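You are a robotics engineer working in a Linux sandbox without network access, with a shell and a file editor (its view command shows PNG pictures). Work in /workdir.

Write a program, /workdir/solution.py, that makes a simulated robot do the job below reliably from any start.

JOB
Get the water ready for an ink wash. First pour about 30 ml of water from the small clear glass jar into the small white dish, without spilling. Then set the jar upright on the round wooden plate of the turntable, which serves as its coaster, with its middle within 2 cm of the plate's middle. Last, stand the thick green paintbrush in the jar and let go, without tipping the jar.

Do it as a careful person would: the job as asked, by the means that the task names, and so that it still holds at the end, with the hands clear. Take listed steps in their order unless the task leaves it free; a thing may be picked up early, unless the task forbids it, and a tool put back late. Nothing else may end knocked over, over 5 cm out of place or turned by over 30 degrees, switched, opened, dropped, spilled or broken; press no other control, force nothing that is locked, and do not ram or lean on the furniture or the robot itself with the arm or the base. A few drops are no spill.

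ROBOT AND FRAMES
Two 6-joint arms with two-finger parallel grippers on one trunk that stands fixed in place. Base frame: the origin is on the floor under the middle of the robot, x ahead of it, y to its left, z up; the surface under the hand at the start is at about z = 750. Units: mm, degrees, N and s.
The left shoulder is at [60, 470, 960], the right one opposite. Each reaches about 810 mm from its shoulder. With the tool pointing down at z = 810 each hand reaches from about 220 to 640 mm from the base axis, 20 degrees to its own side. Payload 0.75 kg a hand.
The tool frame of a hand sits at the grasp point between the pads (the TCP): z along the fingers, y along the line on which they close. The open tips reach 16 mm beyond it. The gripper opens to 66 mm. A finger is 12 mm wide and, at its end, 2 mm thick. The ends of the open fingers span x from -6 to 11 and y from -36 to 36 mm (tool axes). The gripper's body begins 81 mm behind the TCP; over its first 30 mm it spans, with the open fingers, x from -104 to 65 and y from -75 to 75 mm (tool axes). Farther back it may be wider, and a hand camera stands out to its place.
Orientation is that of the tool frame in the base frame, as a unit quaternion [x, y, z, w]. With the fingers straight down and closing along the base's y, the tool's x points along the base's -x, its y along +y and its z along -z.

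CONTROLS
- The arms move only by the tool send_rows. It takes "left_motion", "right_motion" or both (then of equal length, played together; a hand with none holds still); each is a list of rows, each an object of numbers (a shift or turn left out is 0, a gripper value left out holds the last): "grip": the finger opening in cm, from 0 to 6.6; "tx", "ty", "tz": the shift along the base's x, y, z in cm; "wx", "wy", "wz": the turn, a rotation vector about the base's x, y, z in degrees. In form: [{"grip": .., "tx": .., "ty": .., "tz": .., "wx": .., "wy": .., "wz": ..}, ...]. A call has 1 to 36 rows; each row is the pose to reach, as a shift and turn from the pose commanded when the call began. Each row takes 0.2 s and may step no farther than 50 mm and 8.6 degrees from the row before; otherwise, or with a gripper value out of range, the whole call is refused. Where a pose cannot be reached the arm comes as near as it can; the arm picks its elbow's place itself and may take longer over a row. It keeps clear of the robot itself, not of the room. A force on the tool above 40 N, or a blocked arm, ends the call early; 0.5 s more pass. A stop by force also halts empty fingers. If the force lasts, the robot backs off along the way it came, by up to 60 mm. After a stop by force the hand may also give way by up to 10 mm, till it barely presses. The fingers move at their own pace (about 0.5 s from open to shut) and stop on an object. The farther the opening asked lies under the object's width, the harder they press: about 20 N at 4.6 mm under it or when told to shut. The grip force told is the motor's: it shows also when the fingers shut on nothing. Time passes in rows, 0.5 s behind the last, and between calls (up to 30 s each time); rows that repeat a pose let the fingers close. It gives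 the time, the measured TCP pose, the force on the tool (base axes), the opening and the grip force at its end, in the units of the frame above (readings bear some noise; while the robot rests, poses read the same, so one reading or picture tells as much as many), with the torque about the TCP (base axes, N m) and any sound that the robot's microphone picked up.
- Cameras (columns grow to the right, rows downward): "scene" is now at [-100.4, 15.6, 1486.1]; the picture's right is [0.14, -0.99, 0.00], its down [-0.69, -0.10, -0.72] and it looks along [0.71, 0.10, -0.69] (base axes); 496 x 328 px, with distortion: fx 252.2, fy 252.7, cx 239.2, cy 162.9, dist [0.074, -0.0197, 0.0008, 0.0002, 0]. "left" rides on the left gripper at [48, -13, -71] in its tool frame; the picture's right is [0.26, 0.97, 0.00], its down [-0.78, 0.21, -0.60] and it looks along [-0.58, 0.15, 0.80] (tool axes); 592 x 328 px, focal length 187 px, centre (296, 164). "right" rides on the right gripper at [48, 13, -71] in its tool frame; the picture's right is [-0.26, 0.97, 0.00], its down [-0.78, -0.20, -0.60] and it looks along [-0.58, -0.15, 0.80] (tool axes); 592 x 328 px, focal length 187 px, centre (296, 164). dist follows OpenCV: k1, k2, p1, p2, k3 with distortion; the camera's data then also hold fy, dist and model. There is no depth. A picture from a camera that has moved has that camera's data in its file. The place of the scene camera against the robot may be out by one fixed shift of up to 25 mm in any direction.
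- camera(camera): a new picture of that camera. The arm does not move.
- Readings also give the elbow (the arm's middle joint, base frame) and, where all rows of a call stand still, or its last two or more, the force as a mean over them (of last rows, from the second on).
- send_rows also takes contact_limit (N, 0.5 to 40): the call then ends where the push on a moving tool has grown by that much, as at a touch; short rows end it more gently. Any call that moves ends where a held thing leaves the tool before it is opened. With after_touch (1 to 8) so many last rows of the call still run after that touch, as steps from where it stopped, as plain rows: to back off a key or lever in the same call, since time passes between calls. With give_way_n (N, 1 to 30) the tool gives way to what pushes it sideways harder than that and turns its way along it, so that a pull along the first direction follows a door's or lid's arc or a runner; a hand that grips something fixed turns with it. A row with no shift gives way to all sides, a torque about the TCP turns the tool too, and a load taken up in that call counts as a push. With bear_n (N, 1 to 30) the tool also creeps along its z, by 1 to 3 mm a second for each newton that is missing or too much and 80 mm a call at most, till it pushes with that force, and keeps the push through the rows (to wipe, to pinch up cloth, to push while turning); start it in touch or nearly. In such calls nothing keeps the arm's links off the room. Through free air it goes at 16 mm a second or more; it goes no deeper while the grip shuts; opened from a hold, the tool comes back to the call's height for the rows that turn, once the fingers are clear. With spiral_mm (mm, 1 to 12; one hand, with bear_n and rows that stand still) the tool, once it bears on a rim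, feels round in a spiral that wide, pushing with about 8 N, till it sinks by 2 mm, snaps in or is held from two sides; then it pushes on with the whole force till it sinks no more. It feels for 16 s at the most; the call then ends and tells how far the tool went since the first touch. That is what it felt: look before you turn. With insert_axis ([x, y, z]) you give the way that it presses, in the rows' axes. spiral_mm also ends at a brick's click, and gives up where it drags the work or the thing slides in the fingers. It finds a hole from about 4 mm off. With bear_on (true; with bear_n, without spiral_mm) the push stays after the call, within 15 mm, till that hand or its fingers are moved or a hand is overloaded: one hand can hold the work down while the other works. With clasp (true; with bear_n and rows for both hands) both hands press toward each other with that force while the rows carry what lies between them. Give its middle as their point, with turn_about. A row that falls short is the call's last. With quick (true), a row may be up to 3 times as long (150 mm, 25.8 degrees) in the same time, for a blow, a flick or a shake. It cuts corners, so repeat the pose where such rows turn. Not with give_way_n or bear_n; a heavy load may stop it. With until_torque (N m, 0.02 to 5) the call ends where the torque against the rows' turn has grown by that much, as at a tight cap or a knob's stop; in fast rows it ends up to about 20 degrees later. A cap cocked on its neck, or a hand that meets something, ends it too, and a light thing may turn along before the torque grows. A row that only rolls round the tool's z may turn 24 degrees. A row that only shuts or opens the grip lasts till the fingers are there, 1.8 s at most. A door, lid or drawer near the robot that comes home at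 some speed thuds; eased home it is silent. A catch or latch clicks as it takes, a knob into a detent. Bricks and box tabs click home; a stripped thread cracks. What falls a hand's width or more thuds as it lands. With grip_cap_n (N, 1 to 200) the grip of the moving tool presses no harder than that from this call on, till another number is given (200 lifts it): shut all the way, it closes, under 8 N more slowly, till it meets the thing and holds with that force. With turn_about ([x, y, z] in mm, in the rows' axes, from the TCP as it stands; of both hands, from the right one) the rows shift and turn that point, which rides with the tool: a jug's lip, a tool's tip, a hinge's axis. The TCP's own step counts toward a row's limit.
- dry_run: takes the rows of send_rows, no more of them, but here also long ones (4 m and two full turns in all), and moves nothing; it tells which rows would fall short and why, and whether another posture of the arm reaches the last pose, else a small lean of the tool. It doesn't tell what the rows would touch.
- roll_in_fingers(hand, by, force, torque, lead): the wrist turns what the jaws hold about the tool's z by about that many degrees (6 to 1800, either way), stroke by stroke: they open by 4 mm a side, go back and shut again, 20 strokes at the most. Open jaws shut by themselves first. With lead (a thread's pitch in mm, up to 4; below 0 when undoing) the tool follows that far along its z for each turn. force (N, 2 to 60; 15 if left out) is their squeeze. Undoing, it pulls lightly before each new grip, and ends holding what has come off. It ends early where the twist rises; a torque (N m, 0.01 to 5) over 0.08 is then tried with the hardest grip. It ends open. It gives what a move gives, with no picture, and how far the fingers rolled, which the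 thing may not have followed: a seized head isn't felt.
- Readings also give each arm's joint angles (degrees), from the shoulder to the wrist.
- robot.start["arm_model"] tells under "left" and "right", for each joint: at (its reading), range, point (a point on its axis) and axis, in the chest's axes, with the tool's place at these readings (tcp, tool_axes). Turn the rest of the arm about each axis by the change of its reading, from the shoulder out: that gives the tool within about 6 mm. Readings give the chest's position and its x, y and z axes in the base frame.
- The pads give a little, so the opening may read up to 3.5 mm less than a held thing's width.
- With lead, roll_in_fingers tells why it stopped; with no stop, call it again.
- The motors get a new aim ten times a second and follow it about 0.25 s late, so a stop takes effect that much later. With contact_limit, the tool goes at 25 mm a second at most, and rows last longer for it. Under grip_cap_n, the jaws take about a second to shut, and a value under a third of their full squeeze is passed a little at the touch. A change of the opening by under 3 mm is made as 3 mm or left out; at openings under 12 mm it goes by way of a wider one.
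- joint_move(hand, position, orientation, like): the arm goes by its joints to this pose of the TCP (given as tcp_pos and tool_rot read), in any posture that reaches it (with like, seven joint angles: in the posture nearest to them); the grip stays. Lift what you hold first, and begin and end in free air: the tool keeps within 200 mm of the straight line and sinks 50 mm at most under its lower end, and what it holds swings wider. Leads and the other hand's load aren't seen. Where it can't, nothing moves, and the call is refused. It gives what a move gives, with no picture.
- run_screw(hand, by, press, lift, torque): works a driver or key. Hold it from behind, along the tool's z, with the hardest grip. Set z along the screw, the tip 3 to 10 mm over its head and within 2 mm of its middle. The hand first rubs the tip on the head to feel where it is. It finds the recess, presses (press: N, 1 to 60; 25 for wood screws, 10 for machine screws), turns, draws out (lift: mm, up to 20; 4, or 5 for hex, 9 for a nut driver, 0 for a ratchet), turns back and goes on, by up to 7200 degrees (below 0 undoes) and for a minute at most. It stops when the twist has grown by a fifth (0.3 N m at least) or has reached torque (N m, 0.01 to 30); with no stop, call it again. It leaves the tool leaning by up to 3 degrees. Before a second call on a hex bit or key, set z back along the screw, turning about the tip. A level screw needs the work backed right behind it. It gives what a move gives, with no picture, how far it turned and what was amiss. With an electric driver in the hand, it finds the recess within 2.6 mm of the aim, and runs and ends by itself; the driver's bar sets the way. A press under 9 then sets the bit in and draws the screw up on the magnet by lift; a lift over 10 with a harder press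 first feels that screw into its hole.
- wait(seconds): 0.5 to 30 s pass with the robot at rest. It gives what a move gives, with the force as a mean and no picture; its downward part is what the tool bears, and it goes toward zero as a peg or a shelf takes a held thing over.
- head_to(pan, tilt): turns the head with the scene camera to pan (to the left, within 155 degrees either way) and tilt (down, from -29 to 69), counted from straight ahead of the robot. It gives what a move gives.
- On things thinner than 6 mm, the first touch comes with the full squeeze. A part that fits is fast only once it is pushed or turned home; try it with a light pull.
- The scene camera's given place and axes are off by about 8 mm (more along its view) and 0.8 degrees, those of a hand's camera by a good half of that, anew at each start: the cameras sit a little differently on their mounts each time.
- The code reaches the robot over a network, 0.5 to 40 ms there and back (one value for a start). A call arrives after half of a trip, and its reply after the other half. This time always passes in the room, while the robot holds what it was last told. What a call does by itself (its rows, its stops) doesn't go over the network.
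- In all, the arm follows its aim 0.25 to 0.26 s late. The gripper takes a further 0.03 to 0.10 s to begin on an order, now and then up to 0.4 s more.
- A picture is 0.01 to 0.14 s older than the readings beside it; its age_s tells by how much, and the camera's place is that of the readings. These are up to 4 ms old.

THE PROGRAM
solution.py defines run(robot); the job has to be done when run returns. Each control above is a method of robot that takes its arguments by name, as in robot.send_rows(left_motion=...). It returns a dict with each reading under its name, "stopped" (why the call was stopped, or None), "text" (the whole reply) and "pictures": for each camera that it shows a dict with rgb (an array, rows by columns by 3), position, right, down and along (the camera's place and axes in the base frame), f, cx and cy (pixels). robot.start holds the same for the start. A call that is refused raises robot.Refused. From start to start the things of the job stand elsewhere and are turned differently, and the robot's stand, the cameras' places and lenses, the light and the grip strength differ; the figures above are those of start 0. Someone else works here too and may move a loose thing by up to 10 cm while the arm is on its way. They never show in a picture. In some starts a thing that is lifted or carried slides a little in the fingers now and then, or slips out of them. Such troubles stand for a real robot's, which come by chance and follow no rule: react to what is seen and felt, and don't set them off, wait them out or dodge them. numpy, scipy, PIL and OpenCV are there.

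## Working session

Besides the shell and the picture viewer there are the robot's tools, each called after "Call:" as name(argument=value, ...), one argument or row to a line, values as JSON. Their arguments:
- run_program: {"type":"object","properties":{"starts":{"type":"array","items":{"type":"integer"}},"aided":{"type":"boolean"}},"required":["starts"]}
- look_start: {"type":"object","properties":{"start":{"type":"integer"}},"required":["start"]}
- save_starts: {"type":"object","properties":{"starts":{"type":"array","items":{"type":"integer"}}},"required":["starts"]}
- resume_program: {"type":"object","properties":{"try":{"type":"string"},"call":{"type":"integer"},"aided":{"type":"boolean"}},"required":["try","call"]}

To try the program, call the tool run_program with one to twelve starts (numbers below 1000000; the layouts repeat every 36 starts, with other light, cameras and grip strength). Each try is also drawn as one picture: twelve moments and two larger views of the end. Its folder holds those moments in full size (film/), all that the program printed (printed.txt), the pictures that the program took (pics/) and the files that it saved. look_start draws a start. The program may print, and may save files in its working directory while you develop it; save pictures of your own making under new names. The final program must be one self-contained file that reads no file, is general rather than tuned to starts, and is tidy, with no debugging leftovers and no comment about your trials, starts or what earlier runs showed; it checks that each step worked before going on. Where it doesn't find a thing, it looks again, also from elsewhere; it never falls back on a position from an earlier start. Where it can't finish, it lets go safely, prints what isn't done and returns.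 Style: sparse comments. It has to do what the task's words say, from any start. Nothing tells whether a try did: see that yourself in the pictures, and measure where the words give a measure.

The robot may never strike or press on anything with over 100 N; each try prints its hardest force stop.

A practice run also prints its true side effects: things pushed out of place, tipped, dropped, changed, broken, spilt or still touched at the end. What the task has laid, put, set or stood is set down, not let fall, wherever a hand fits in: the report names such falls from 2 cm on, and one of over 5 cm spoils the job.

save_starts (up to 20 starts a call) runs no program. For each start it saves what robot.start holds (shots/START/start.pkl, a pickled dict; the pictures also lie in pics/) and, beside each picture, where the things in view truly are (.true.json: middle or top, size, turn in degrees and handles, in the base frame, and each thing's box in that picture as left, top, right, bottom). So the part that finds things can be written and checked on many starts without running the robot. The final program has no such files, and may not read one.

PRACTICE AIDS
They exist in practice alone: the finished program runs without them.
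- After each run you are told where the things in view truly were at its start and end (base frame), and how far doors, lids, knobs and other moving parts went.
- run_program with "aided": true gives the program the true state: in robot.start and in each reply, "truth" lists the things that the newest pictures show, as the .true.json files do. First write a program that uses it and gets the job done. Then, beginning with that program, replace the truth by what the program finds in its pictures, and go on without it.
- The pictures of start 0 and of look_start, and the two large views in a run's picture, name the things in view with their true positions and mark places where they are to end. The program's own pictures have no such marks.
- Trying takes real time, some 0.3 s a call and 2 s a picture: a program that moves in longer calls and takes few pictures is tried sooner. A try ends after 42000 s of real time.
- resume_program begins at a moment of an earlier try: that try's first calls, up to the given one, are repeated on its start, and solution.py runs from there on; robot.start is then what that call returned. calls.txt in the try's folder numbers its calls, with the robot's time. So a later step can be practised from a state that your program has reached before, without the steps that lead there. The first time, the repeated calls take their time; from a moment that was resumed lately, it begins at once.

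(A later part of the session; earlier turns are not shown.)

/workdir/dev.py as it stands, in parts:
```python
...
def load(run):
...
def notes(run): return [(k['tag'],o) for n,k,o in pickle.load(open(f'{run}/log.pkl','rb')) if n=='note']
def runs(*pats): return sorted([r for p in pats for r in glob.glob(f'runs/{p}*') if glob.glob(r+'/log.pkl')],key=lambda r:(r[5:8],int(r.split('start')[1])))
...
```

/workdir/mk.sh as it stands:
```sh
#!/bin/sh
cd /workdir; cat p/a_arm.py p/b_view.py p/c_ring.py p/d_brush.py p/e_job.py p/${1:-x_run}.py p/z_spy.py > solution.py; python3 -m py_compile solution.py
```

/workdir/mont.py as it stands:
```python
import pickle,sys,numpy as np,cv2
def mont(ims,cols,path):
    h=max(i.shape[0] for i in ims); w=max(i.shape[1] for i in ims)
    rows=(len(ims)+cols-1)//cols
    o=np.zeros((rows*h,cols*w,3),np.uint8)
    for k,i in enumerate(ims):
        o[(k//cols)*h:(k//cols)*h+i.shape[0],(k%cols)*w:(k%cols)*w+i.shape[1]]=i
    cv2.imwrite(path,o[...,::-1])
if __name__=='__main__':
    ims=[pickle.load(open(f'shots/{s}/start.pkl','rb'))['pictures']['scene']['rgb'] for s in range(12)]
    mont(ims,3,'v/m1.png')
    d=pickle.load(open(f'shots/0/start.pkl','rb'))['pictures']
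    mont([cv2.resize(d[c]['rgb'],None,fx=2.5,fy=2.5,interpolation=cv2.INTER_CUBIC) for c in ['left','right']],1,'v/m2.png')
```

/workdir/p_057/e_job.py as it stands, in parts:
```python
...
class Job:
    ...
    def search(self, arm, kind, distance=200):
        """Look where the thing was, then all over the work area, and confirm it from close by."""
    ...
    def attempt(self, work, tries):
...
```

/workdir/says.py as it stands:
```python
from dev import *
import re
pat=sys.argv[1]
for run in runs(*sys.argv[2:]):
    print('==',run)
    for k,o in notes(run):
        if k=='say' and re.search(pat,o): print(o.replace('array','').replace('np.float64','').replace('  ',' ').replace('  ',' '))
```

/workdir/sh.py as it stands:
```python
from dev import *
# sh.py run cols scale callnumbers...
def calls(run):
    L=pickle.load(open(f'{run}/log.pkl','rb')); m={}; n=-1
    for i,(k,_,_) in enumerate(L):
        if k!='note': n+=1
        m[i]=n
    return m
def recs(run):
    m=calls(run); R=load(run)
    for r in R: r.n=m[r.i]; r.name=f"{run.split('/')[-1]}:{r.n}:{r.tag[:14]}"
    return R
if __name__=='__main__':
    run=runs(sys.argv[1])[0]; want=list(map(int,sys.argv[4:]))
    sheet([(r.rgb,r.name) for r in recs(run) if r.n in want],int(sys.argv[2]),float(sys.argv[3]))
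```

View /workdir/v/a.png

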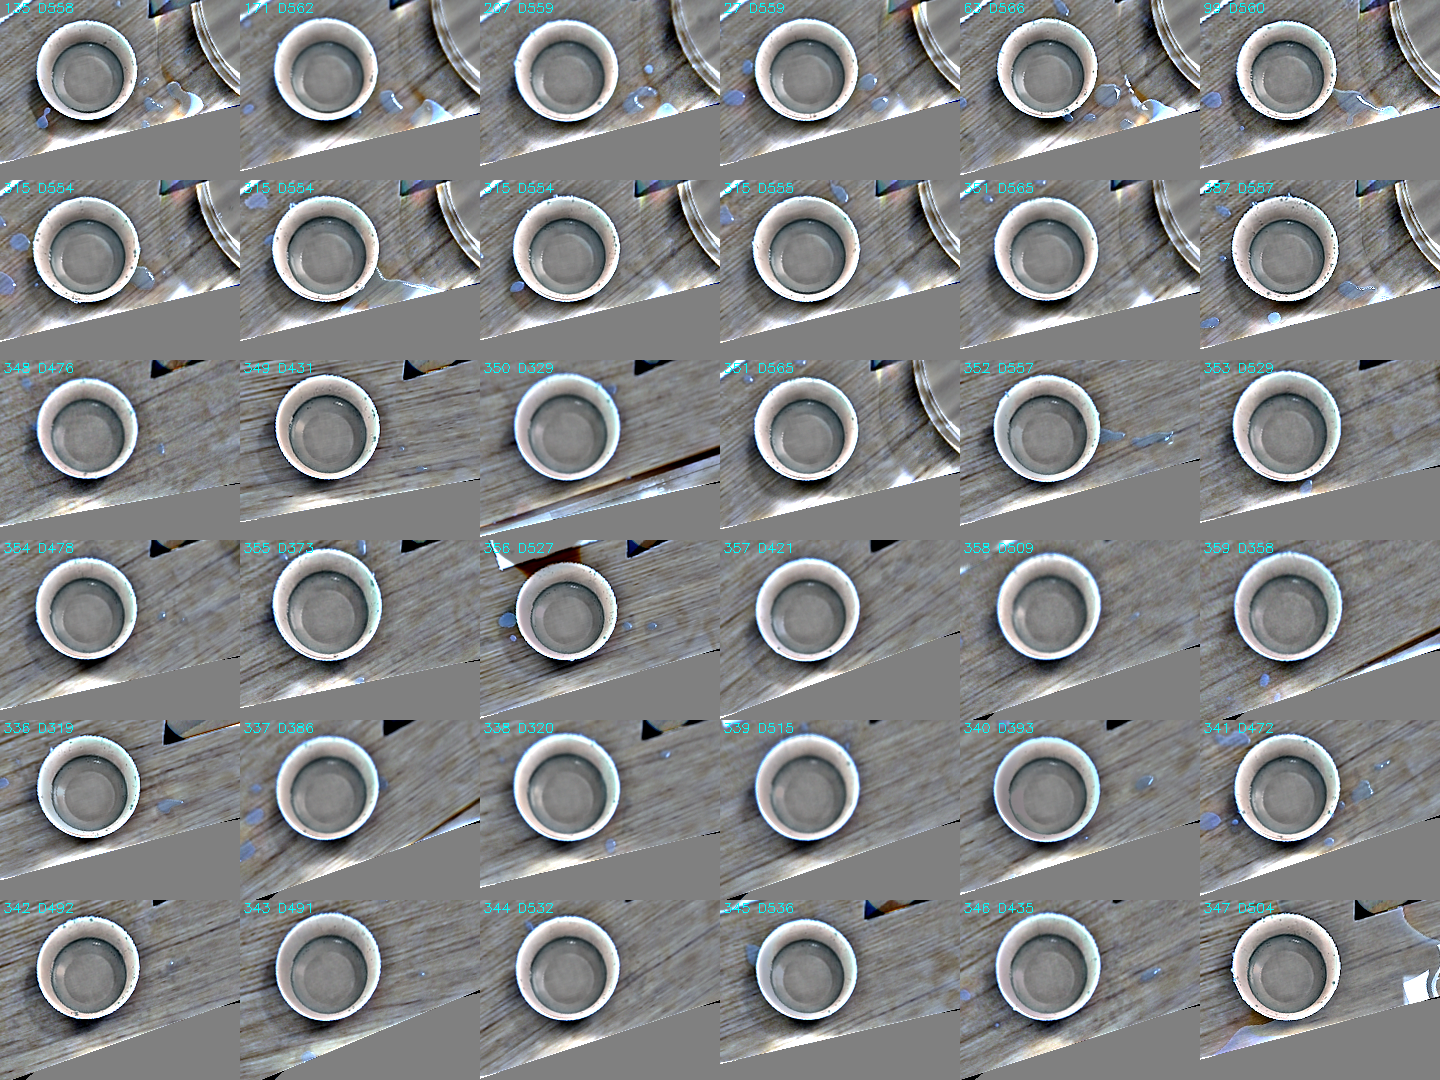

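```bash
cd /workdir && cat > p/x_pour1.py <<'E'


def run(robot):
    job = Job(robot)
    job.put_on_plate = job.put_aside
    job.attempt(job.pour, 6)
E
./mk.sh x_pour1 && python3 says.py 'ready|tilt .*error|yaw|GAUGE|\] dish' 038_start315 039_start315 044_start315 | cut -c1-200
```

```text
== runs/038_start315
[25] yaw 24
[29] dish 0.69 [ -0.5 -14.7 8.7]
[29] tilt 1.20 0 jar-dish error [10.8 6.8 -9. ]
[31] dish 0.31 [12. 2.3 -1.8]
[31] tilt 29.17 29 jar-dish error [10.4 4.3 -5.9]
[33] dish 0.12 [ 3. -12.1 -24. ]
[33] tilt 42.51 41 jar-dish error [10.5 6.7 -3.9]
[34] ready 46.85 46 brim 52.63 peak 63.00 depth 37.06 amount 30
[55] GAUGE 1.00 15.25 16.66
[73] yaw 22
[78] dish 0.59 [ 1.1 -4.7 6.9]
[78] tilt 1.10 1 jar-dish error [ 6.4 6.3 -6.3]
[80] dish 0.30 [5.6 2.8 3.3]
[80] tilt 28.08 29 jar-dish error [ 7.7 4.6 -3.5]
[82] dish 0.10 [-0.5 17.7 47.7]
[82] tilt 47.82 48 jar-dish error [ 9.2 4.6 -2.9]
[83] ready 51.49 52 brim 57.42 peak 64.39 depth 44.29 amount 13.34
[102] GAUGE 1.00 11.21 31.84
== runs/039_start315
[25] yaw 24
[29] dish 0.64 [ -2.2 -11.4 8.1]
[31] dish 0.23 [-3.8 -1.8 9.6]
[33] tilt 42.87 43 jar-dish error [-0.5 4.9 3.6] [ 4.3 -9.1 0. ]
[34] ready 47.35 48 brim 52.94 peak 63.23 depth 37.47 amount 30
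[51] GAUGE 1.00 12.32 27.47
== runs/044_start315
[25] yaw 24
[29] dish 0.68 [ -0.8 -12.9 8.2]
[31] dish 0.31 [-3.5 -0.9 8.3]
[33] tilt 43.32 43 jar-dish error [-1.8 4.5 4.1] [ 4.3 -9. 0. ]
[34] ready 46.37 46 brim 52.90 peak 63.20 depth 37.43 amount 30
[38] dish 0.61 [-5.3 0.6 5.5]
[52] GAUGE 1.00 12.48 26.85
```

Call:
run_program(
  starts=[387,423,459,495,531,567],
  aided=true,
)

```text
start 387: the program ran to its end; ended at 93 s after 52 calls; force stops 0; side effects: none; picture: runs/065_start387/film.png
truly, at the start (base frame, mm): water jar middle [338.0, 121.0, 794.0], turned 48.0 degrees; mixing dish middle [494.0, 99.0, 765.0], turned 2.0 degrees; turntable top [420.0, -100.0, 795.0], turned -90.0 degrees; ink brush middle [420.0, -250.0, 756.0], turned -90.0 degrees; turntable plate middle [420.0, -100.0, 788.0], turned to -0.0 degrees (shut 0.0, open 360.0)
truly, at the end (base frame, mm): water jar middle [403.0, 71.0, 794.0], turned 53.0 degrees; mixing dish middle [494.0, 99.0, 765.0], turned 2.0 degrees; turntable top [420.0, -100.0, 795.0], turned -90.0 degrees; ink brush middle [420.0, -250.0, 756.0], turned -90.0 degrees; turntable plate middle [420.0, -100.0, 788.0], turned to -0.0 degrees (shut 0.0, open 360.0); drawing sheet middle [750.0, 196.0, 750.0], its own corners [[602.0, 401.0, 750.0], [600.0, -10.0, 758.0], [898.0, -10.0, 754.0], [898.0, 410.0, 754.0]], 100% lying open; graphite pencil middle [716.0, -73.0, 754.0], turned -2.0 degrees; drawing pen middle [747.0, 325.0, 756.0], turned -173.0 degrees; dip pen middle [715.0, -127.0, 754.0], turned 95.0 degrees; pen cap middle [740.0, 384.0, 758.0], turned -173.0 degrees; ink brush middle [725.0, -184.0, 754.0], turned -95.0 degrees
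truly, parts that move: turntable plate turns from 0 (shut) to 360 (open) degrees: -0 at the start, -0 to -0 on the way, -0 at the end
The dish holds about 32 ml.

start 423: the program ran to its end; ended at 88 s after 52 calls; force stops 0; side effects: none; picture: runs/065_start423/film.png
truly, at the start (base frame, mm): water jar middle [338.0, 121.0, 794.0], turned 48.0 degrees; mixing dish middle [494.0, 99.0, 765.0], turned 2.0 degrees; turntable top [420.0, -100.0, 795.0], turned -90.0 degrees; ink brush middle [420.0, -250.0, 756.0], turned -90.0 degrees; turntable plate middle [420.0, -100.0, 788.0], turned to -0.0 degrees (shut 0.0, open 360.0)
truly, at the end (base frame, mm): water jar middle [403.0, 75.0, 794.0], turned 53.0 degrees; mixing dish middle [494.0, 99.0, 765.0], turned 2.0 degrees; turntable top [420.0, -100.0, 795.0], turned -90.0 degrees; ink brush middle [420.0, -250.0, 756.0], turned -90.0 degrees; turntable plate middle [420.0, -100.0, 788.0], turned to -0.0 degrees (shut 0.0, open 360.0); drawing sheet middle [750.0, 196.0, 750.0], its own corners [[602.0, 401.0, 750.0], [600.0, -10.0, 758.0], [898.0, -10.0, 754.0], [898.0, 410.0, 754.0]], 100% lying open; graphite pencil middle [716.0, -73.0, 754.0], turned -2.0 degrees; drawing pen middle [747.0, 325.0, 756.0], turned -173.0 degrees; dip pen middle [715.0, -127.0, 754.0], turned 95.0 degrees; pen cap middle [740.0, 384.0, 758.0], turned -173.0 degrees; ink brush middle [725.0, -184.0, 754.0], turned -95.0 degrees
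truly, parts that move: turntable plate turns from 0 (shut) to 360 (open) degrees: -0 at the start, -0 to -0 on the way, -0 at the end
The dish holds about 32 ml.

start 459: the program ran to its end; ended at 89 s after 52 calls; force stops 0; side effects: none; picture: runs/065_start459/film.png
truly, at the start (base frame, mm): water jar middle [338.0, 121.0, 794.0], turned 48.0 degrees; mixing dish middle [494.0, 99.0, 765.0], turned 2.0 degrees; turntable top [420.0, -100.0, 795.0], turned -90.0 degrees; ink brush middle [420.0, -250.0, 756.0], turned -90.0 degrees; turntable plate middle [420.0, -100.0, 788.0], turned to -0.0 degrees (shut 0.0, open 360.0); ruler middle [710.0, -255.0, 751.0], turned 2.0 degrees; dip pen middle [715.0, -127.0, 754.0], turned 95.0 degrees; ink brush middle [725.0, -184.0, 754.0], turned -95.0 degrees; graphite pencil middle [716.0, -73.0, 754.0], turned -2.0 degrees
truly, at the end (base frame, mm): water jar middle [406.0, 67.0, 794.0], turned 51.0 degrees; mixing dish middle [494.0, 99.0, 765.0], turned 2.0 degrees; turntable top [420.0, -100.0, 795.0], turned -90.0 degrees; ink brush middle [420.0, -250.0, 756.0], turned -90.0 degrees; turntable plate middle [420.0, -100.0, 788.0], turned to -0.0 degrees (shut 0.0, open 360.0); drawing sheet middle [750.0, 196.0, 750.0], its own corners [[602.0, 401.0, 750.0], [600.0, -10.0, 758.0], [898.0, -10.0, 754.0], [898.0, 410.0, 754.0]], 100% lying open; graphite pencil middle [716.0, -73.0, 754.0], turned -2.0 degrees; drawing pen middle [747.0, 325.0, 756.0], turned -173.0 degrees; dip pen middle [715.0, -127.0, 754.0], turned 95.0 degrees; pen cap middle [740.0, 384.0, 758.0], turned -173.0 degrees; ink brush middle [725.0, -184.0, 754.0], turned -95.0 degrees
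truly, parts that move: turntable plate turns from 0 (shut) to 360 (open) degrees: -0 at the start, -0 to -0 on the way, -0 at the end
The dish holds about 27 ml.

start 495: the program ran to its end; ended at 88 s after 51 calls; force stops 0; side effects: none; picture: runs/065_start495/film.png
truly, at the start (base frame, mm): water jar middle [338.0, 121.0, 794.0], turned 48.0 degrees; mixing dish middle [494.0, 99.0, 765.0], turned 2.0 degrees; turntable top [420.0, -100.0, 795.0], turned -90.0 degrees; ink brush middle [420.0, -250.0, 756.0], turned -90.0 degrees; turntable plate middle [420.0, -100.0, 788.0], turned to -0.0 degrees (shut 0.0, open 360.0)
truly, at the end (base frame, mm): water jar middle [403.0, 70.0, 794.0], turned 49.0 degrees; mixing dish middle [494.0, 99.0, 765.0], turned 2.0 degrees; turntable top [420.0, -100.0, 795.0], turned -90.0 degrees; ink brush middle [420.0, -250.0, 756.0], turned -90.0 degrees; turntable plate middle [420.0, -100.0, 788.0], turned to -0.0 degrees (shut 0.0, open 360.0); drawing sheet middle [750.0, 196.0, 750.0], its own corners [[602.0, 401.0, 750.0], [600.0, -10.0, 758.0], [898.0, -10.0, 754.0], [898.0, 410.0, 754.0]], 100% lying open; graphite pencil middle [716.0, -73.0, 754.0], turned -2.0 degrees; drawing pen middle [747.0, 325.0, 756.0], turned -173.0 degrees; dip pen middle [715.0, -127.0, 754.0], turned 95.0 degrees; pen cap middle [740.0, 384.0, 758.0], turned -173.0 degrees; ink brush middle [725.0, -184.0, 754.0], turned -95.0 degrees
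truly, parts that move: turntable plate turns from 0 (shut) to 360 (open) degrees: -0 at the start, -0 to -0 on the way, -0 at the end
The dish holds about 25 ml.

start 531: the program ran to its end; ended at 222 s after 136 calls; force stops 0; side effects: spilled 6 ml or g; something was spilt; picture: runs/065_start531/film.png
truly, at the start (base frame, mm): water jar middle [338.0, 121.0, 794.0], turned 48.0 degrees; mixing dish middle [494.0, 99.0, 765.0], turned 2.0 degrees; turntable top [420.0, -100.0, 795.0], turned -90.0 degrees; ink brush middle [420.0, -250.0, 756.0], turned -90.0 degrees; turntable plate middle [420.0, -100.0, 788.0], turned to -0.0 degrees (shut 0.0, open 360.0)
truly, at the end (base frame, mm): water jar middle [404.0, 65.0, 794.0], turned 45.0 degrees; mixing dish middle [496.0, 99.0, 765.0], turned 2.0 degrees; turntable top [420.0, -100.0, 795.0], turned -90.0 degrees; ink brush middle [420.0, -250.0, 756.0], turned -90.0 degrees; turntable plate middle [420.0, -100.0, 788.0], turned to -0.0 degrees (shut 0.0, open 360.0); drawing sheet middle [750.0, 196.0, 750.0], its own corners [[602.0, 401.0, 750.0], [600.0, -10.0, 758.0], [898.0, -10.0, 754.0], [898.0, 410.0, 754.0]], 100% lying open; graphite pencil middle [716.0, -73.0, 754.0], turned -2.0 degrees; drawing pen middle [747.0, 325.0, 756.0], turned -173.0 degrees; dip pen middle [715.0, -127.0, 754.0], turned 95.0 degrees; pen cap middle [740.0, 384.0, 758.0], turned -173.0 degrees; ink brush middle [725.0, -184.0, 754.0], turned -95.0 degrees
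truly, parts that move: turntable plate turns from 0 (shut) to 360 (open) degrees: -0 at the start, -0 to -0 on the way, -0 at the end
The dish holds about 26 ml.

start 567: the program ran to its end; ended at 91 s after 53 calls; force stops 0; side effects: none; picture: runs/065_start567/film.png
truly, at the start (base frame, mm): water jar middle [338.0, 121.0, 794.0], turned 48.0 degrees; mixing dish middle [494.0, 99.0, 765.0], turned 2.0 degrees; turntable top [420.0, -100.0, 795.0], turned -90.0 degrees; ink brush middle [420.0, -250.0, 756.0], turned -90.0 degrees; turntable plate middle [420.0, -100.0, 788.0], turned to -0.0 degrees (shut 0.0, open 360.0)
truly, at the end (base frame, mm): water jar middle [407.0, 62.0, 794.0], turned 57.0 degrees; mixing dish middle [494.0, 99.0, 765.0], turned 2.0 degrees; turntable top [420.0, -100.0, 795.0], turned -90.0 degrees; ink brush middle [420.0, -250.0, 756.0], turned -90.0 degrees; turntable plate middle [420.0, -100.0, 788.0], turned to -0.0 degrees (shut 0.0, open 360.0); drawing sheet middle [750.0, 196.0, 750.0], its own corners [[602.0, 401.0, 750.0], [600.0, -9.0, 758.0], [898.0, -10.0, 754.0], [898.0, 410.0, 754.0]], 100% lying open; graphite pencil middle [716.0, -73.0, 754.0], turned -2.0 degrees; drawing pen middle [747.0, 326.0, 756.0], turned -173.0 degrees; dip pen middle [715.0, -127.0, 754.0], turned 95.0 degrees; pen cap middle [740.0, 384.0, 758.0], turned -173.0 degrees; ink brush middle [725.0, -184.0, 754.0], turned -95.0 degrees
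truly, parts that move: turntable plate turns from 0 (shut) to 360 (open) degrees: -0 at the start, -0 to -0 on the way, -0 at the end
The dish holds about 26 ml.
```

```bash
cd /workdir && cp final_057.py solution.py; python3 says.py 'ready|tilt .*error|yaw|GAUGE|\] dish|RECOVER|EARLY' 065 | cut -c1-200; rm -f v/a.png; E=1 python3 t91.py 065
```

```text
== runs/065_start387
[25] yaw 24
[30] dish 0.49 [ 4.1 -11.4 5.1]
[32] dish 0.47 [-2.2 -0.6 6.4]
[34] tilt 43.51 44 jar-dish error [-1.9 4.5 3.3] [ 4.3 -9. 0. ]
[35] ready 47.03 48 brim 53.26 peak 63.47 depth 37.91 amount 30
[39] dish 0.56 [-3.8 -0.3 4.3]
[39] EARLY 0.63 0.76 11.14 32.11
[52] GAUGE 0.97 11.06 32.44
== runs/065_start423
[25] yaw 24
[30] dish 0.52 [ 5.3 -14.2 5.9]
[32] dish 0.59 [-2.3 -2.3 11.4]
[34] tilt 43.40 44 jar-dish error [1.5 4.8 5.6] [ 4.2 -9.1 0. ]
[35] ready 47.65 48 brim 53.53 peak 63.68 depth 38.29 amount 30
[39] dish 0.82 [-4.4 -1.8 5.3]
[39] EARLY 0.89 0.77 11.31 31.44
[52] GAUGE 0.97 11.25 31.65
== runs/065_start459
[25] yaw 24
[29] dish 0.74 [ -2.1 -14.9 10.6]
[31] dish 0.69 [-5.4 2.9 8.7]
[33] tilt 42.32 43 jar-dish error [-4.9 8.4 3.3] [ 4.3 -9. 0. ]
[34] ready 45.95 47 brim 52.06 peak 62.56 depth 36.30 amount 30
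[38] dish 0.81 [-9.5 0.9 7.6]
[38] EARLY 0.83 0.83 12.60 26.40
[52] GAUGE 1.00 12.50 26.79
== runs/065_start495
[25] yaw 24
[29] dish 0.61 [ -4.8 -13. 10.2]
[31] dish 0.35 [-0.2 0.2 -7.8]
[33] tilt 43.02 43 jar-dish error [-2.9 4.9 3.3] [ 4.3 -9. 0. ]
[34] ready 46.83 47 brim 52.84 peak 63.16 depth 37.34 amount 30
[38] dish 0.67 [-7.8 0.3 7.3]
[38] EARLY 0.62 0.69 12.99 24.89
[51] GAUGE 0.98 12.91 25.19
== runs/065_start531
[25] yaw 24
[29] dish 0.70 [ -4.3 -12.4 11.1]
[31] dish 0.69 [-4. 2.4 9.2]
[33] tilt 42.53 43 jar-dish error [-2.5 3.9 2.4] [ 4.3 -9. 0. ]
[34] ready 46.10 46 brim 52.35 peak 62.78 depth 36.68 amount 30
[38] dish 0.75 [-8.9 0. 8.7]
[38] EARLY 0.80 0.80 14.20 20.43
[51] GAUGE 0.96 13.78 21.95
[69] yaw 24
[71] dish 0.72 [ 1.6 -2.8 5.5]
[73] dish 0.49 [-1.7 2.6 5.4]
[75] tilt 47.16 47 jar-dish error [-0.1 2.8 0.9] [ 4.2 -9.1 0. ]
[76] ready 50.94 51 brim 56.92 peak 63.13 depth 43.44 amount 8.05
[80] dish 0.80 [-4.4 -0.5 6.7]
[80] EARLY 0.93 0.81 13.11 24.46
[94] GAUGE 1.00 13.11 24.43
[112] yaw 24
[113] dish 0.69 [-2. -2.3 7.3]
[115] dish 0.61 [-3.2 3.3 5.9]
[117] tilt 48.74 49 jar-dish error [0.2 2.8 0.7] [ 4.2 -9.1 0. ]
[118] ready 52.62 53 brim 58.53 peak 64.27 depth 46.24 amount 5.57
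[122] dish 0.78 [-7. -0.1 6.8]
[122] EARLY 0.74 0.83 12.65 26.21
[136] GAUGE 1.00 12.77 25.73
== runs/065_start567
[25] yaw 22
[29] dish 0.62 [ -0.4 -13.7 8. ]
[31] dish 0.57 [-4.6 1.8 8.1]
[33] tilt 42.89 43 jar-dish error [-4.1 5.7 1.1] [ 4.6 -8.9 0. ]
[34] ready 46.53 47 brim 52.63 peak 62.99 depth 37.05 amount 30
[38] dish 0.65 [-8.5 0.4 9.4]
[38] EARLY 0.75 0.71 12.48 26.83
[53] GAUGE 0.98 12.67 26.13
```

View /workdir/v/a.png

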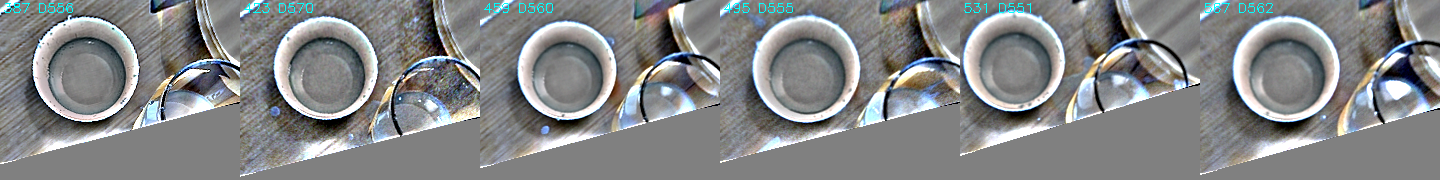

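```bash
cd /workdir && cat > t92.py <<'E'
from sh import *
import re
rows=[]
for run in runs(*sys.argv[1:]):
    N=[o for k,o in notes(run) if k=='say']
    rd=[i for i,o in enumerate(N) if '] ready' in o]
    if not rd: continue
    i=rd[0]; w=N[i].split()
    tilt=float(w[2]); true=None if w[3]=='None' else float(w[3]); brim=float(w[5]); peak=float(w[7]); depth=float(w[9]); amount=float(w[11])
    G=[float(o.split()[-1]) for o in N[i:rd[1] if len(rd)>1 else None] if 'GAUGE' in o and float(o.split()[2])>.75]
    if not G or amount<29: continue
    W=[float(o.split()[2]) for o in N[:i] if '] water' in o and float(o.split()[3])>0.5]
    H=[re.search(r'tilt ([\d.]+) w [\d.]+ wet ([\d.]+) ([\d.]+|None)',o) for o in N[:i] if '] held' in o]
    H=[float(h[3]) for h in H if float(h[1])<6 and float(h[2])>.5]
    s=int(run.split('start')[1])
    L=pickle.load(open(run+'/log.pkl','rb'))
    rows.append((s%36,run[5:],depth,G[0],tilt-(brim-6),true and true-tilt,W,H,peak-brim))
for r in sorted(rows): print('%2d %-13s d %.1f ml %.1f lag %.1f'%r[:5],'te',r[5] and round(r[5],1),np.array(r[6]),np.array(r[7]))
pickle.dump(rows,open('v/rows.pkl','wb'))
E
python3 t92.py 039 040 041 042 043 044 045 046 047 048 049 050 052 053 055 056 058 065
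```

```text
 1 039_start109  d 36.6 ml 26.2 lag 0.0 te 0.7 [35.7 36.6 36.7] [38.5 37.7 39.  38.3 39.1]
 1 040_start109  d 36.0 ml 26.8 lag -0.2 te 0.4 [35.7 36.  36.4] [37.8 37.5 37.6 37.6 38.7]
 2 039_start110  d 39.8 ml 27.7 lag 0.1 te -0.7 [40.  39.8 39.2] [40.5 39.9 40.4 40.  39.5]
 2 044_start110  d 39.8 ml 28.6 lag -0.3 te -1.2 [40.  39.7 39.8] [39.8 40.5 39.7 41.4 41.4]
 4 055_start364  d 39.8 ml 30.8 lag 0.4 te -0.0 [36.1 44.5 36.6 39.2 39.8 40.8] [38.2 38.  39.2 40.2 41.  41.8 40.8 40.3]
 4 056_start364  d 39.5 ml 28.9 lag 0.1 te -0.5 [35.7 35.7 35.8 39.  39.5 40.2] [38.3 38.3 37.5 40.4 38.1 39.  40.  39.6]
 4 056_start4    d 39.9 ml 32.5 lag 0.5 te -0.2 [35.5 43.4 35.9 39.8 39.9 40.6] [39.3 39.7 41.7 40.  37.8 34.1 39.8 33.5 39.4]
 5 039_start77   d 40.5 ml 32.3 lag 0.2 te -0.3 [41.6 41.6 40.9 40.5 40.5 40.8] [39.9 41.3 41.3 41.5 41.3]
 5 040_start77   d 41.5 ml 34.8 lag 0.2 te 0.1 [41.7 41.5 41. ] [42.2 41.8 42.  41.7]
 5 041_start5    d 40.9 ml 32.3 lag -0.1 te -0.2 [40.7 41.1 40.9] [42.  33.8 42.  34.3]
 5 041_start77   d 41.8 ml 33.4 lag -0.2 te -0.7 [41.8 41.8 41. ] [42.1 42.  41.5 41.7]
 5 043_start5    d 40.7 ml 32.2 lag 0.2 te -0.4 [40.7 41.1 40.7] [41.9 35.5 41.8]
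 5 043_start77   d 41.4 ml 32.9 lag -0.0 te -0.6 [41.4 41.7 41.1] [41.9]
 5 044_start5    d 40.7 ml 31.2 lag -0.3 te -0.8 [40.3 40.7 41. ] [42.1 33.9 36.4]
 6 055_start366  d 39.6 ml 29.7 lag 0.3 te -0.7 [38.6 39.3 39.2 39.6 39.6 38. ] [41.8 40.1 39.3 38.2 38.7]
 7 041_start7    d 39.5 ml 31.3 lag 0.2 te 0.4 [38.8 39.5 40.1] [40.8 41.1 40.6 41.6]
 7 047_start331  d 40.0 ml 30.8 lag 0.1 te -0.8 [38.7 40.  40.6] [42.4 42.7 41.5 42.4]
 7 048_start331  d 39.8 ml 30.7 lag -0.4 te -0.2 [38.8 39.8 40.4 39.1 39.8 40. ] [40.4 41.7 41.5 39.2 42.5]
 9 040_start81   d 39.0 ml 43.2 lag 0.3 te -0.3 [38.1 38.6 39.2 38.3 39.  39.7] [41.9 41.7 41.2 41.2 41.2]
 9 044_start81   d 38.5 ml 30.4 lag 0.3 te -1.0 [38.2 38.6 39.9 38.1 38.5 39.1] [41.6 41.3 40.4 40.7 41.3 41.1]
 9 048_start81   d 38.5 ml 30.5 lag -0.0 te -0.7 [38.1 38.5 39.4] [39.9 41.1 40.5]
10 040_start10   d 38.6 ml 27.5 lag -0.1 te 0.4 [38.2 38.6 38.9] [40.1 39.2 42.5 44.2]
10 042_start10   d 38.8 ml 27.7 lag 0.2 te -0.1 [38.  38.8 39.6] [40.9 40.6 42.6 43.6]
10 053_start10   d 39.2 ml 29.4 lag -0.2 te 0.0 [37.9 38.4 39.8 38.8 39.2 40.3] [40.7 40.3 41.  41.7 42.4 42.6]
11 041_start11   d 38.6 ml 30.6 lag -0.5 te -0.3 [38.4 38.6 39.8] [40.  39.2 41.  39.4 41.  39.4]
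12 047_start336  d 38.6 ml 33.9 lag 0.1 te 1.1 [37.3 38.6 39.3] [41.  40.3 39.9 39.6 35.5 41.6]
15 039_start87   d 37.7 ml 26.8 lag 0.2 te -0.3 [37.7 37.2 38.5] [41.2 40.7 41.8 41.7 41.3]
15 040_start303  d 38.0 ml 30.3 lag 0.2 te -0.5 [38.  38.4 37.7] [41.1 42.1 41.5 39.5]
15 040_start87   d 37.7 ml 27.4 lag 0.1 te -0.2 [36.4 37.7 38.1] [41.3 42.  41.7 41.9]
15 041_start15   d 37.1 ml 25.6 lag 0.1 te 0.2 [36.  37.1 38.1] [40.2 40.6 41.  40.6 42.3]
15 041_start303  d 39.8 ml 32.0 lag -0.0 te -0.6 [38.5 37.8 39.  39.1 39.8 40.6] [41.6 41.2 38.8 40.2 42.  41.9 41.6]
15 042_start87   d 37.5 ml 28.4 lag -0.0 te 0.0 [36.9 37.5 38.2] [40.8 40.6 41.4 41.6 41.8]
15 043_start87   d 37.5 ml 29.5 lag -0.1 te 0.1 [37.4 37.6 37.5] [40.8 41.  41.2 41.5 41.6]
15 044_start87   d 38.9 ml 30.0 lag 0.1 te -0.0 [37.7 37.6 38.6 37.8 38.4 38.  38.9 38.6 40.1] [40.9 39.9 41.1 41.4 37.4]
15 048_start303  d 38.3 ml 28.2 lag -0.0 te -0.5 [38.7 38.3 37.8] [35.3 35.8 41.7 39.9]
15 048_start87   d 38.9 ml 30.7 lag 0.2 te -0.1 [37.3 37.8 38.5 38.6 39.1 38.9] [41.1 41.1 40.  41.1 41.1 41.3 41. ]
15 049_start15   d 36.5 ml 24.1 lag -0.3 te 0.1 [35.9 36.5 37.4] [41.3 40.6 40.6 40.9 42. ]
15 049_start303  d 38.2 ml 31.3 lag 0.2 te 0.3 [38.2 38.2 39. ] [41.1 40.4 39.5 42.4 40.2]
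15 049_start339  d 38.6 ml 29.2 lag 0.0 te 0.2 [36.4 38.6 39.2] [39.3 39.5 40.9 40.6 42. ]
15 049_start51   d 39.4 ml 34.9 lag 0.4 te 1.3 [38.6 39.4 40.2] [41.9 42.1]
15 049_start87   d 38.0 ml 29.2 lag -0.2 te -0.1 [37.8 38.  39.1] [39.2 39.8 41.2 41.  41.2]
15 053_start339  d 38.0 ml 26.3 lag -0.0 te -0.3 [36.7 38.  38.6] [38.9 39.1 40.8 40.8 41.9]
15 058_start375  d 38.3 ml 28.2 lag 0.2 te 0.3 [37.8 38.3 38.7] [41.7 41.5 42.  42.3 42.1]
18 039_start306  d 39.1 ml 29.8 lag -0.1 te -0.1 [38.8 38.7 39.1 39.1 38.3 39.2] [39.2 37.7 39.4 39.4 39.1 38.3]
18 044_start306  d 39.2 ml 30.6 lag 0.1 te -0.2 [39.2 38.6 39.3] [39.6 38.8 39.3 38.8]
19 039_start307  d 39.4 ml 29.1 lag -0.2 te -0.1 [38.5 39.4 40.3] [30.5 32. ]
19 040_start307  d 39.4 ml 32.5 lag -0.0 te 0.7 [38.5 39.4 40.3 38.1 39.6 39.4] [30.6 41.  30.6 40.  32.  43.5]
19 041_start307  d 39.4 ml 29.7 lag -0.3 te -0.0 [38.3 39.4 40.4] [28.7 43.6 35. ]
19 047_start343  d 39.7 ml 14.4 lag 9.4 te -4.0 [38.7 39.7 40.2] [40.3 36.5 42.  42.1]
19 048_start307  d 39.5 ml 31.1 lag 0.2 te 0.4 [38.4 39.5 40. ] [29.6 40.1]
19 048_start343  d 39.9 ml 27.3 lag -0.1 te -0.6 [38.8 39.9 40. ] [41.5 39.7 41.7]
19 053_start343  d 39.5 ml 29.8 lag 0.2 te -0.5 [38.6 39.5 40. ] [39.9 40.4 41.2 41.6]
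19 056_start19   d 40.1 ml 32.5 lag 0.0 te -0.8 [39.7 40.5 40.9 39.1 40.1 40.3] [41.8 42.3 41.9 39.2 41.5 41.5 41.2]
20 040_start20   d 38.3 ml 27.2 lag -0.1 te -0.5 [38.9 38.2 40.  38.3 38.  39.4 39.  37.6 39.3 38.4 37.8 39.2 38.4 38.2 39.8 38.6 38.2 39.6 38.6 38.3 39.5 38.9 38.5 39.6 38.1 38.4 39.6 38.4 38.1 39.8 38.3 38.3 39.6 37.9 38.1 39.2 37.9 38.5 39.2 38.  38.1 39.9 38.
 38.4 39.4 37.6 38.3 39.5] [40.6 41.1 41.5]
20 041_start20   d 38.9 ml 28.5 lag 0.2 te -0.2 [38.3 38.9 39. ] [40.5 40.2 41.3]
20 043_start20   d 39.0 ml 30.9 lag 0.1 te 0.8 [38.5 39.5 39. ] [40.6 40.  41.4]
22 039_start58   d 38.8 ml 35.2 lag 0.2 te -0.1 [38.6 39.2 38.8] [41.6 41.2 42.2]
22 041_start22   d 39.7 ml 31.4 lag -0.0 te -0.5 [39.7 39.7 39.4] [42.1 42.2]
22 044_start58   d 39.3 ml 33.1 lag 0.2 te -0.4 [38.6 39.3 39.4] [41.5 41.5 41.9]
22 053_start22   d 39.7 ml 30.4 lag 0.1 te -0.6 [39.7 39.7 39.3] [40.1]
23 041_start23   d 37.8 ml 25.8 lag -0.2 te -1.0 [37.7 37.8 39.4] [41.5 41.2 41.5 41.9]
23 042_start23   d 37.8 ml 27.3 lag 0.2 te -0.4 [37.8 37.8 39.2] [41.2 41.3 41.1]
23 043_start23   d 38.2 ml 30.1 lag 0.2 te 0.3 [38.2 38.  39.1] [41.8 41.2 40.2 39.9]
23 047_start347  d 38.4 ml 26.5 lag -0.1 te -1.6 [39.  39.  39.6 38.3 38.4 39.3] [41.8 41.9 42.3 41.7 36.5 38. ]
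23 048_start23   d 38.4 ml 28.7 lag 0.2 te 0.2 [37.5 38.4 38.9] [41.6 41.3 41.7]
23 048_start347  d 38.7 ml 26.4 lag 0.2 te -1.0 [38.7 39.5 39.6 38.7 39.1 38.7] [41.2 40.1 50.  36.9]
23 049_start311  d 39.9 ml 30.1 lag 0.2 te -0.8 [38.3 39.9 40.6] [42.3 42. ]
25 039_start313  d 37.8 ml 32.4 lag -0.1 te 0.9 [37.9 37.6 37.8] [38.2 37.4 38.6 37.8]
25 044_start313  d 37.5 ml 32.0 lag 0.2 te 0.9 [37.7 37.1 37.5] [37.8 37.4 36.9]
26 041_start26   d 40.5 ml 31.4 lag 0.1 te -0.2 [40.1 40.5 40.9] [41.8 39.7 41.6 39.3]
27 039_start315  d 37.5 ml 27.5 lag 0.4 te 0.6 [37.5 37.3 38.2] [34.1 35.4 41.9 39.2]
27 044_start315  d 37.4 ml 26.9 lag -0.5 te -0.4 [37.4 37.3 37.5] [37.2 40.6 36.3 41.6]
27 065_start387  d 37.9 ml 32.4 lag -0.2 te 1.0 [37.8 37.9 38.1] [37.4 37.3 39.7 40.7]
27 065_start423  d 38.3 ml 31.6 lag 0.1 te 0.4 [38.5 36.6 38.3] [36.6 37.8 37.4 38.1]
27 065_start459  d 36.3 ml 26.8 lag -0.1 te 1.0 [36.4 36.2 36.3] [37.9 37.1 39.8 39.1]
27 065_start495  d 37.3 ml 25.2 lag -0.0 te 0.2 [37.1 37.3 37.9] [37.4 36.9 41.1 39.7]
27 065_start531  d 36.7 ml 21.9 lag -0.2 te -0.1 [35.7 36.7 37.4] [38.4 39.5 40.7 40.1]
27 065_start567  d 37.0 ml 26.1 lag -0.1 te 0.5 [37.  35.7 37.2] [39.  39.9 39.6 38.3]
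28 040_start28   d 39.0 ml 30.6 lag -0.1 te 0.0 [38.5 39.  40.2] [42.  42.  42.3 41. ]
28 044_start28   d 38.7 ml 30.4 lag -0.1 te 0.3 [38.4 38.7 39.3] [42.1 42.  42.3 38.8]
28 053_start28   d 39.4 ml 30.8 lag 0.1 te 0.6 [38.7 38.9 39.3 38.5 39.4 40.4] [42.2 42.4 42.  42.4 42.2]
29 040_start29   d 38.6 ml 26.9 lag 0.1 te -0.8 [38.6 38.4 39. ] [41.3 40.3 41.  39. ]
29 052_start353  d 38.7 ml 29.8 lag 0.1 te 0.1 [38.7 38.6 39.2] [40.8 40.6 40.5 39.7]
29 053_start353  d 38.4 ml 29.4 lag 0.3 te 0.1 [38.4 38.3 38.7] [40.7 39.9 40.3 40. ]
31 039_start103  d 38.2 ml 26.1 lag 0.0 te 0.5 [38.4 38.9 39.5 38.  38.2 38.9] [40.9 40.2 39.  40.6 40.9 40.6 39. ]
31 039_start319  d 38.6 ml 32.7 lag 0.1 te 1.1 [38.5 38.6 39.1] [34.8 39.8 39.4 40.2 39.8]
31 044_start103  d 38.9 ml 29.8 lag -0.1 te 0.1 [38.7 38.9 39.7] [40.8 40.  41.  40.8 38.9]
31 044_start319  d 38.6 ml 31.1 lag 0.1 te 0.1 [38.5 38.6 38.9] [42.  40.  36.8 38.4 39.4]
31 053_start319  d 38.7 ml 31.1 lag 0.5 te -0.4 [38.1 38.7 39.8] [35.9 40.3 40.2]
32 041_start32   d 37.6 ml 28.0 lag -0.1 te 0.1 [37.6 37.6 37.7] [41.2 41.5 41.9 41.9 42.2]
32 042_start32   d 40.4 ml 33.2 lag -0.2 te 0.2 [37.6 38.2 38.  40.3 40.4 40.9] [40.8 41.3 41.8 41.9 42.  42.5 42.3 42.3]
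32 043_start32   d 37.4 ml 27.7 lag 0.1 te 0.0 [37.4 37.4 38.2] [41.4 41.5 41.9 42.5 42.4]
32 056_start32   d 40.1 ml 31.5 lag 0.3 te -0.1 [37.7 37.8 38.3 39.7 40.1 41. ] [41.1 41.6 42.2 42.2 42.3 42.3 42.4 42. ]
33 040_start33   d 38.7 ml 30.8 lag 0.3 te -0.1 [38.8 38.3 38.7] [36.3 43.6 40.3]
33 044_start33   d 39.0 ml 29.2 lag 0.4 te -0.4 [39.4 38.5 39. ] [33.9 38.2 36.4]
33 053_start33   d 38.6 ml 31.0 lag 0.0 te 0.2 [39.  38.6 38.4] [37.8 38.7 38.1]
35 039_start323  d 39.0 ml 33.9 lag 0.1 te -0.1 [39.  38.7 39.6] [35.5 37.5 38.  38.6]
```

```bash
cd /workdir && python3 - <<'E'
import pickle,numpy as np,json,glob
np.set_printoptions(precision=2,suppress=True)
R=[r for r in pickle.load(open('v/rows.pkl','rb')) if 20<r[3]<40 and r[5] is not None]
d=np.array([r[2] for r in R]); ml=np.array([r[3] for r in R]); te=np.array([r[4]+r[5] for r in R])
Hmax=np.array([max([h for h in r[7] if h<43] or [np.nan]) for r in R])
print(len(R),'d',d.mean(),d.std(),'ml',ml.mean(),ml.std(),'te',te.std())
def reg(name,*cols):
    A=np.c_[np.ones(len(ml)),np.array(cols).T-np.nanmean(cols,1)]; ok=~np.isnan(A).any(1)
    x=np.linalg.lstsq(A[ok],ml[ok],rcond=None)[0]; print(name,x,'res',(ml-A@x)[ok].std()); return ml-A@x
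reg('d',d); res=reg('d,te',d,te); reg('d,te,H',d,te,Hmax)
lay=np.array([r[0] for r in R])
print({l:(round(res[lay==l].mean(),1),round(res[lay==l].std(),1),int((lay==l).sum())) for l in sorted(set(lay))})
f=sorted(glob.glob('shots/0/pics/*.true.json'))[0]; t=json.load(open(f)); t=t.get('things',t) if isinstance(t,dict) else t
print([x for x in t if 'jar' in x['name']])
E
```

```text
95 d 38.80684210526316 1.1378763813700408 ml 29.76178947368421 2.5151615952887623 te 0.5988896096468331
d [29.76  1.43] res 1.9181080278442397
d,te [29.76  1.7   1.89] res 1.578058449242161
d,te,H [29.76  1.71  1.88 -0.06] res 1.5756583238063175
{np.int64(1): (np.float64(0.1), np.float64(1.3), 2), np.int64(2): (np.float64(-1.3), np.float64(1.4), 2), np.int64(4): (np.float64(-0.9), np.float64(0.8), 3), np.int64(5): (np.float64(-0.1), np.float64(0.3), 7), np.int64(6): (np.float64(-0.6), np.float64(0.0), 1), np.int64(7): (np.float64(-0.1), np.float64(0.6), 3), np.int64(9): (np.float64(2.4), np.float64(0.0), 2), np.int64(10): (np.float64(-1.9), np.float64(0.8), 3), np.int64(11): (np.float64(2.5), np.float64(0.0), 1), np.int64(12): (np.float64(2.1), np.float64(0.0), 1), np.int64(15): (np.float64(0.2), np.float64(1.3), 17), np.int64(18): (np.float64(0.1), np.float64(0.4), 2), np.int64(19): (np.float64(-0.6), np.float64(1.5), 7), np.int64(20): (np.float64(-1.1), np.float64(0.3), 3), np.int64(22): (np.float64(2.3), np.float64(2.0), 4), np.int64(23): (np.float64(-0.4), np.float64(0.7), 7), np.int64(25): (np.float64(2.6), np.float64(0.1), 2), np.int64(26): (np.float64(-1.2), np.float64(0.0), 1), np.int64(27): (np.float64(-0.5), np.float64(2.1), 8), np.int64(28): (np.float64(-0.1), np.float64(0.8), 3), np.int64(29): (np.float64(-0.6), np.float64(0.4), 3), np.int64(31): (np.float64(-0.2), np.float64(1.8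), 5), np.int64(32): (np.float64(0.0), np.float64(0.6), 4), np.int64(33): (np.float64(0.3), np.float64(0.8), 3), np.int64(35): (np.float64(3.8), np.float64(0.0), 1)}
[{'name': 'water jar', 'centre': [446.0, 110.0, 794.0], 'size': [70.0, 70.0, 88.0], 'yaw': -104.0, 'tilt': 0, 'foot_top_z': [750.0, 838.0], 'box': [222, 84, 261, 129]}]
```

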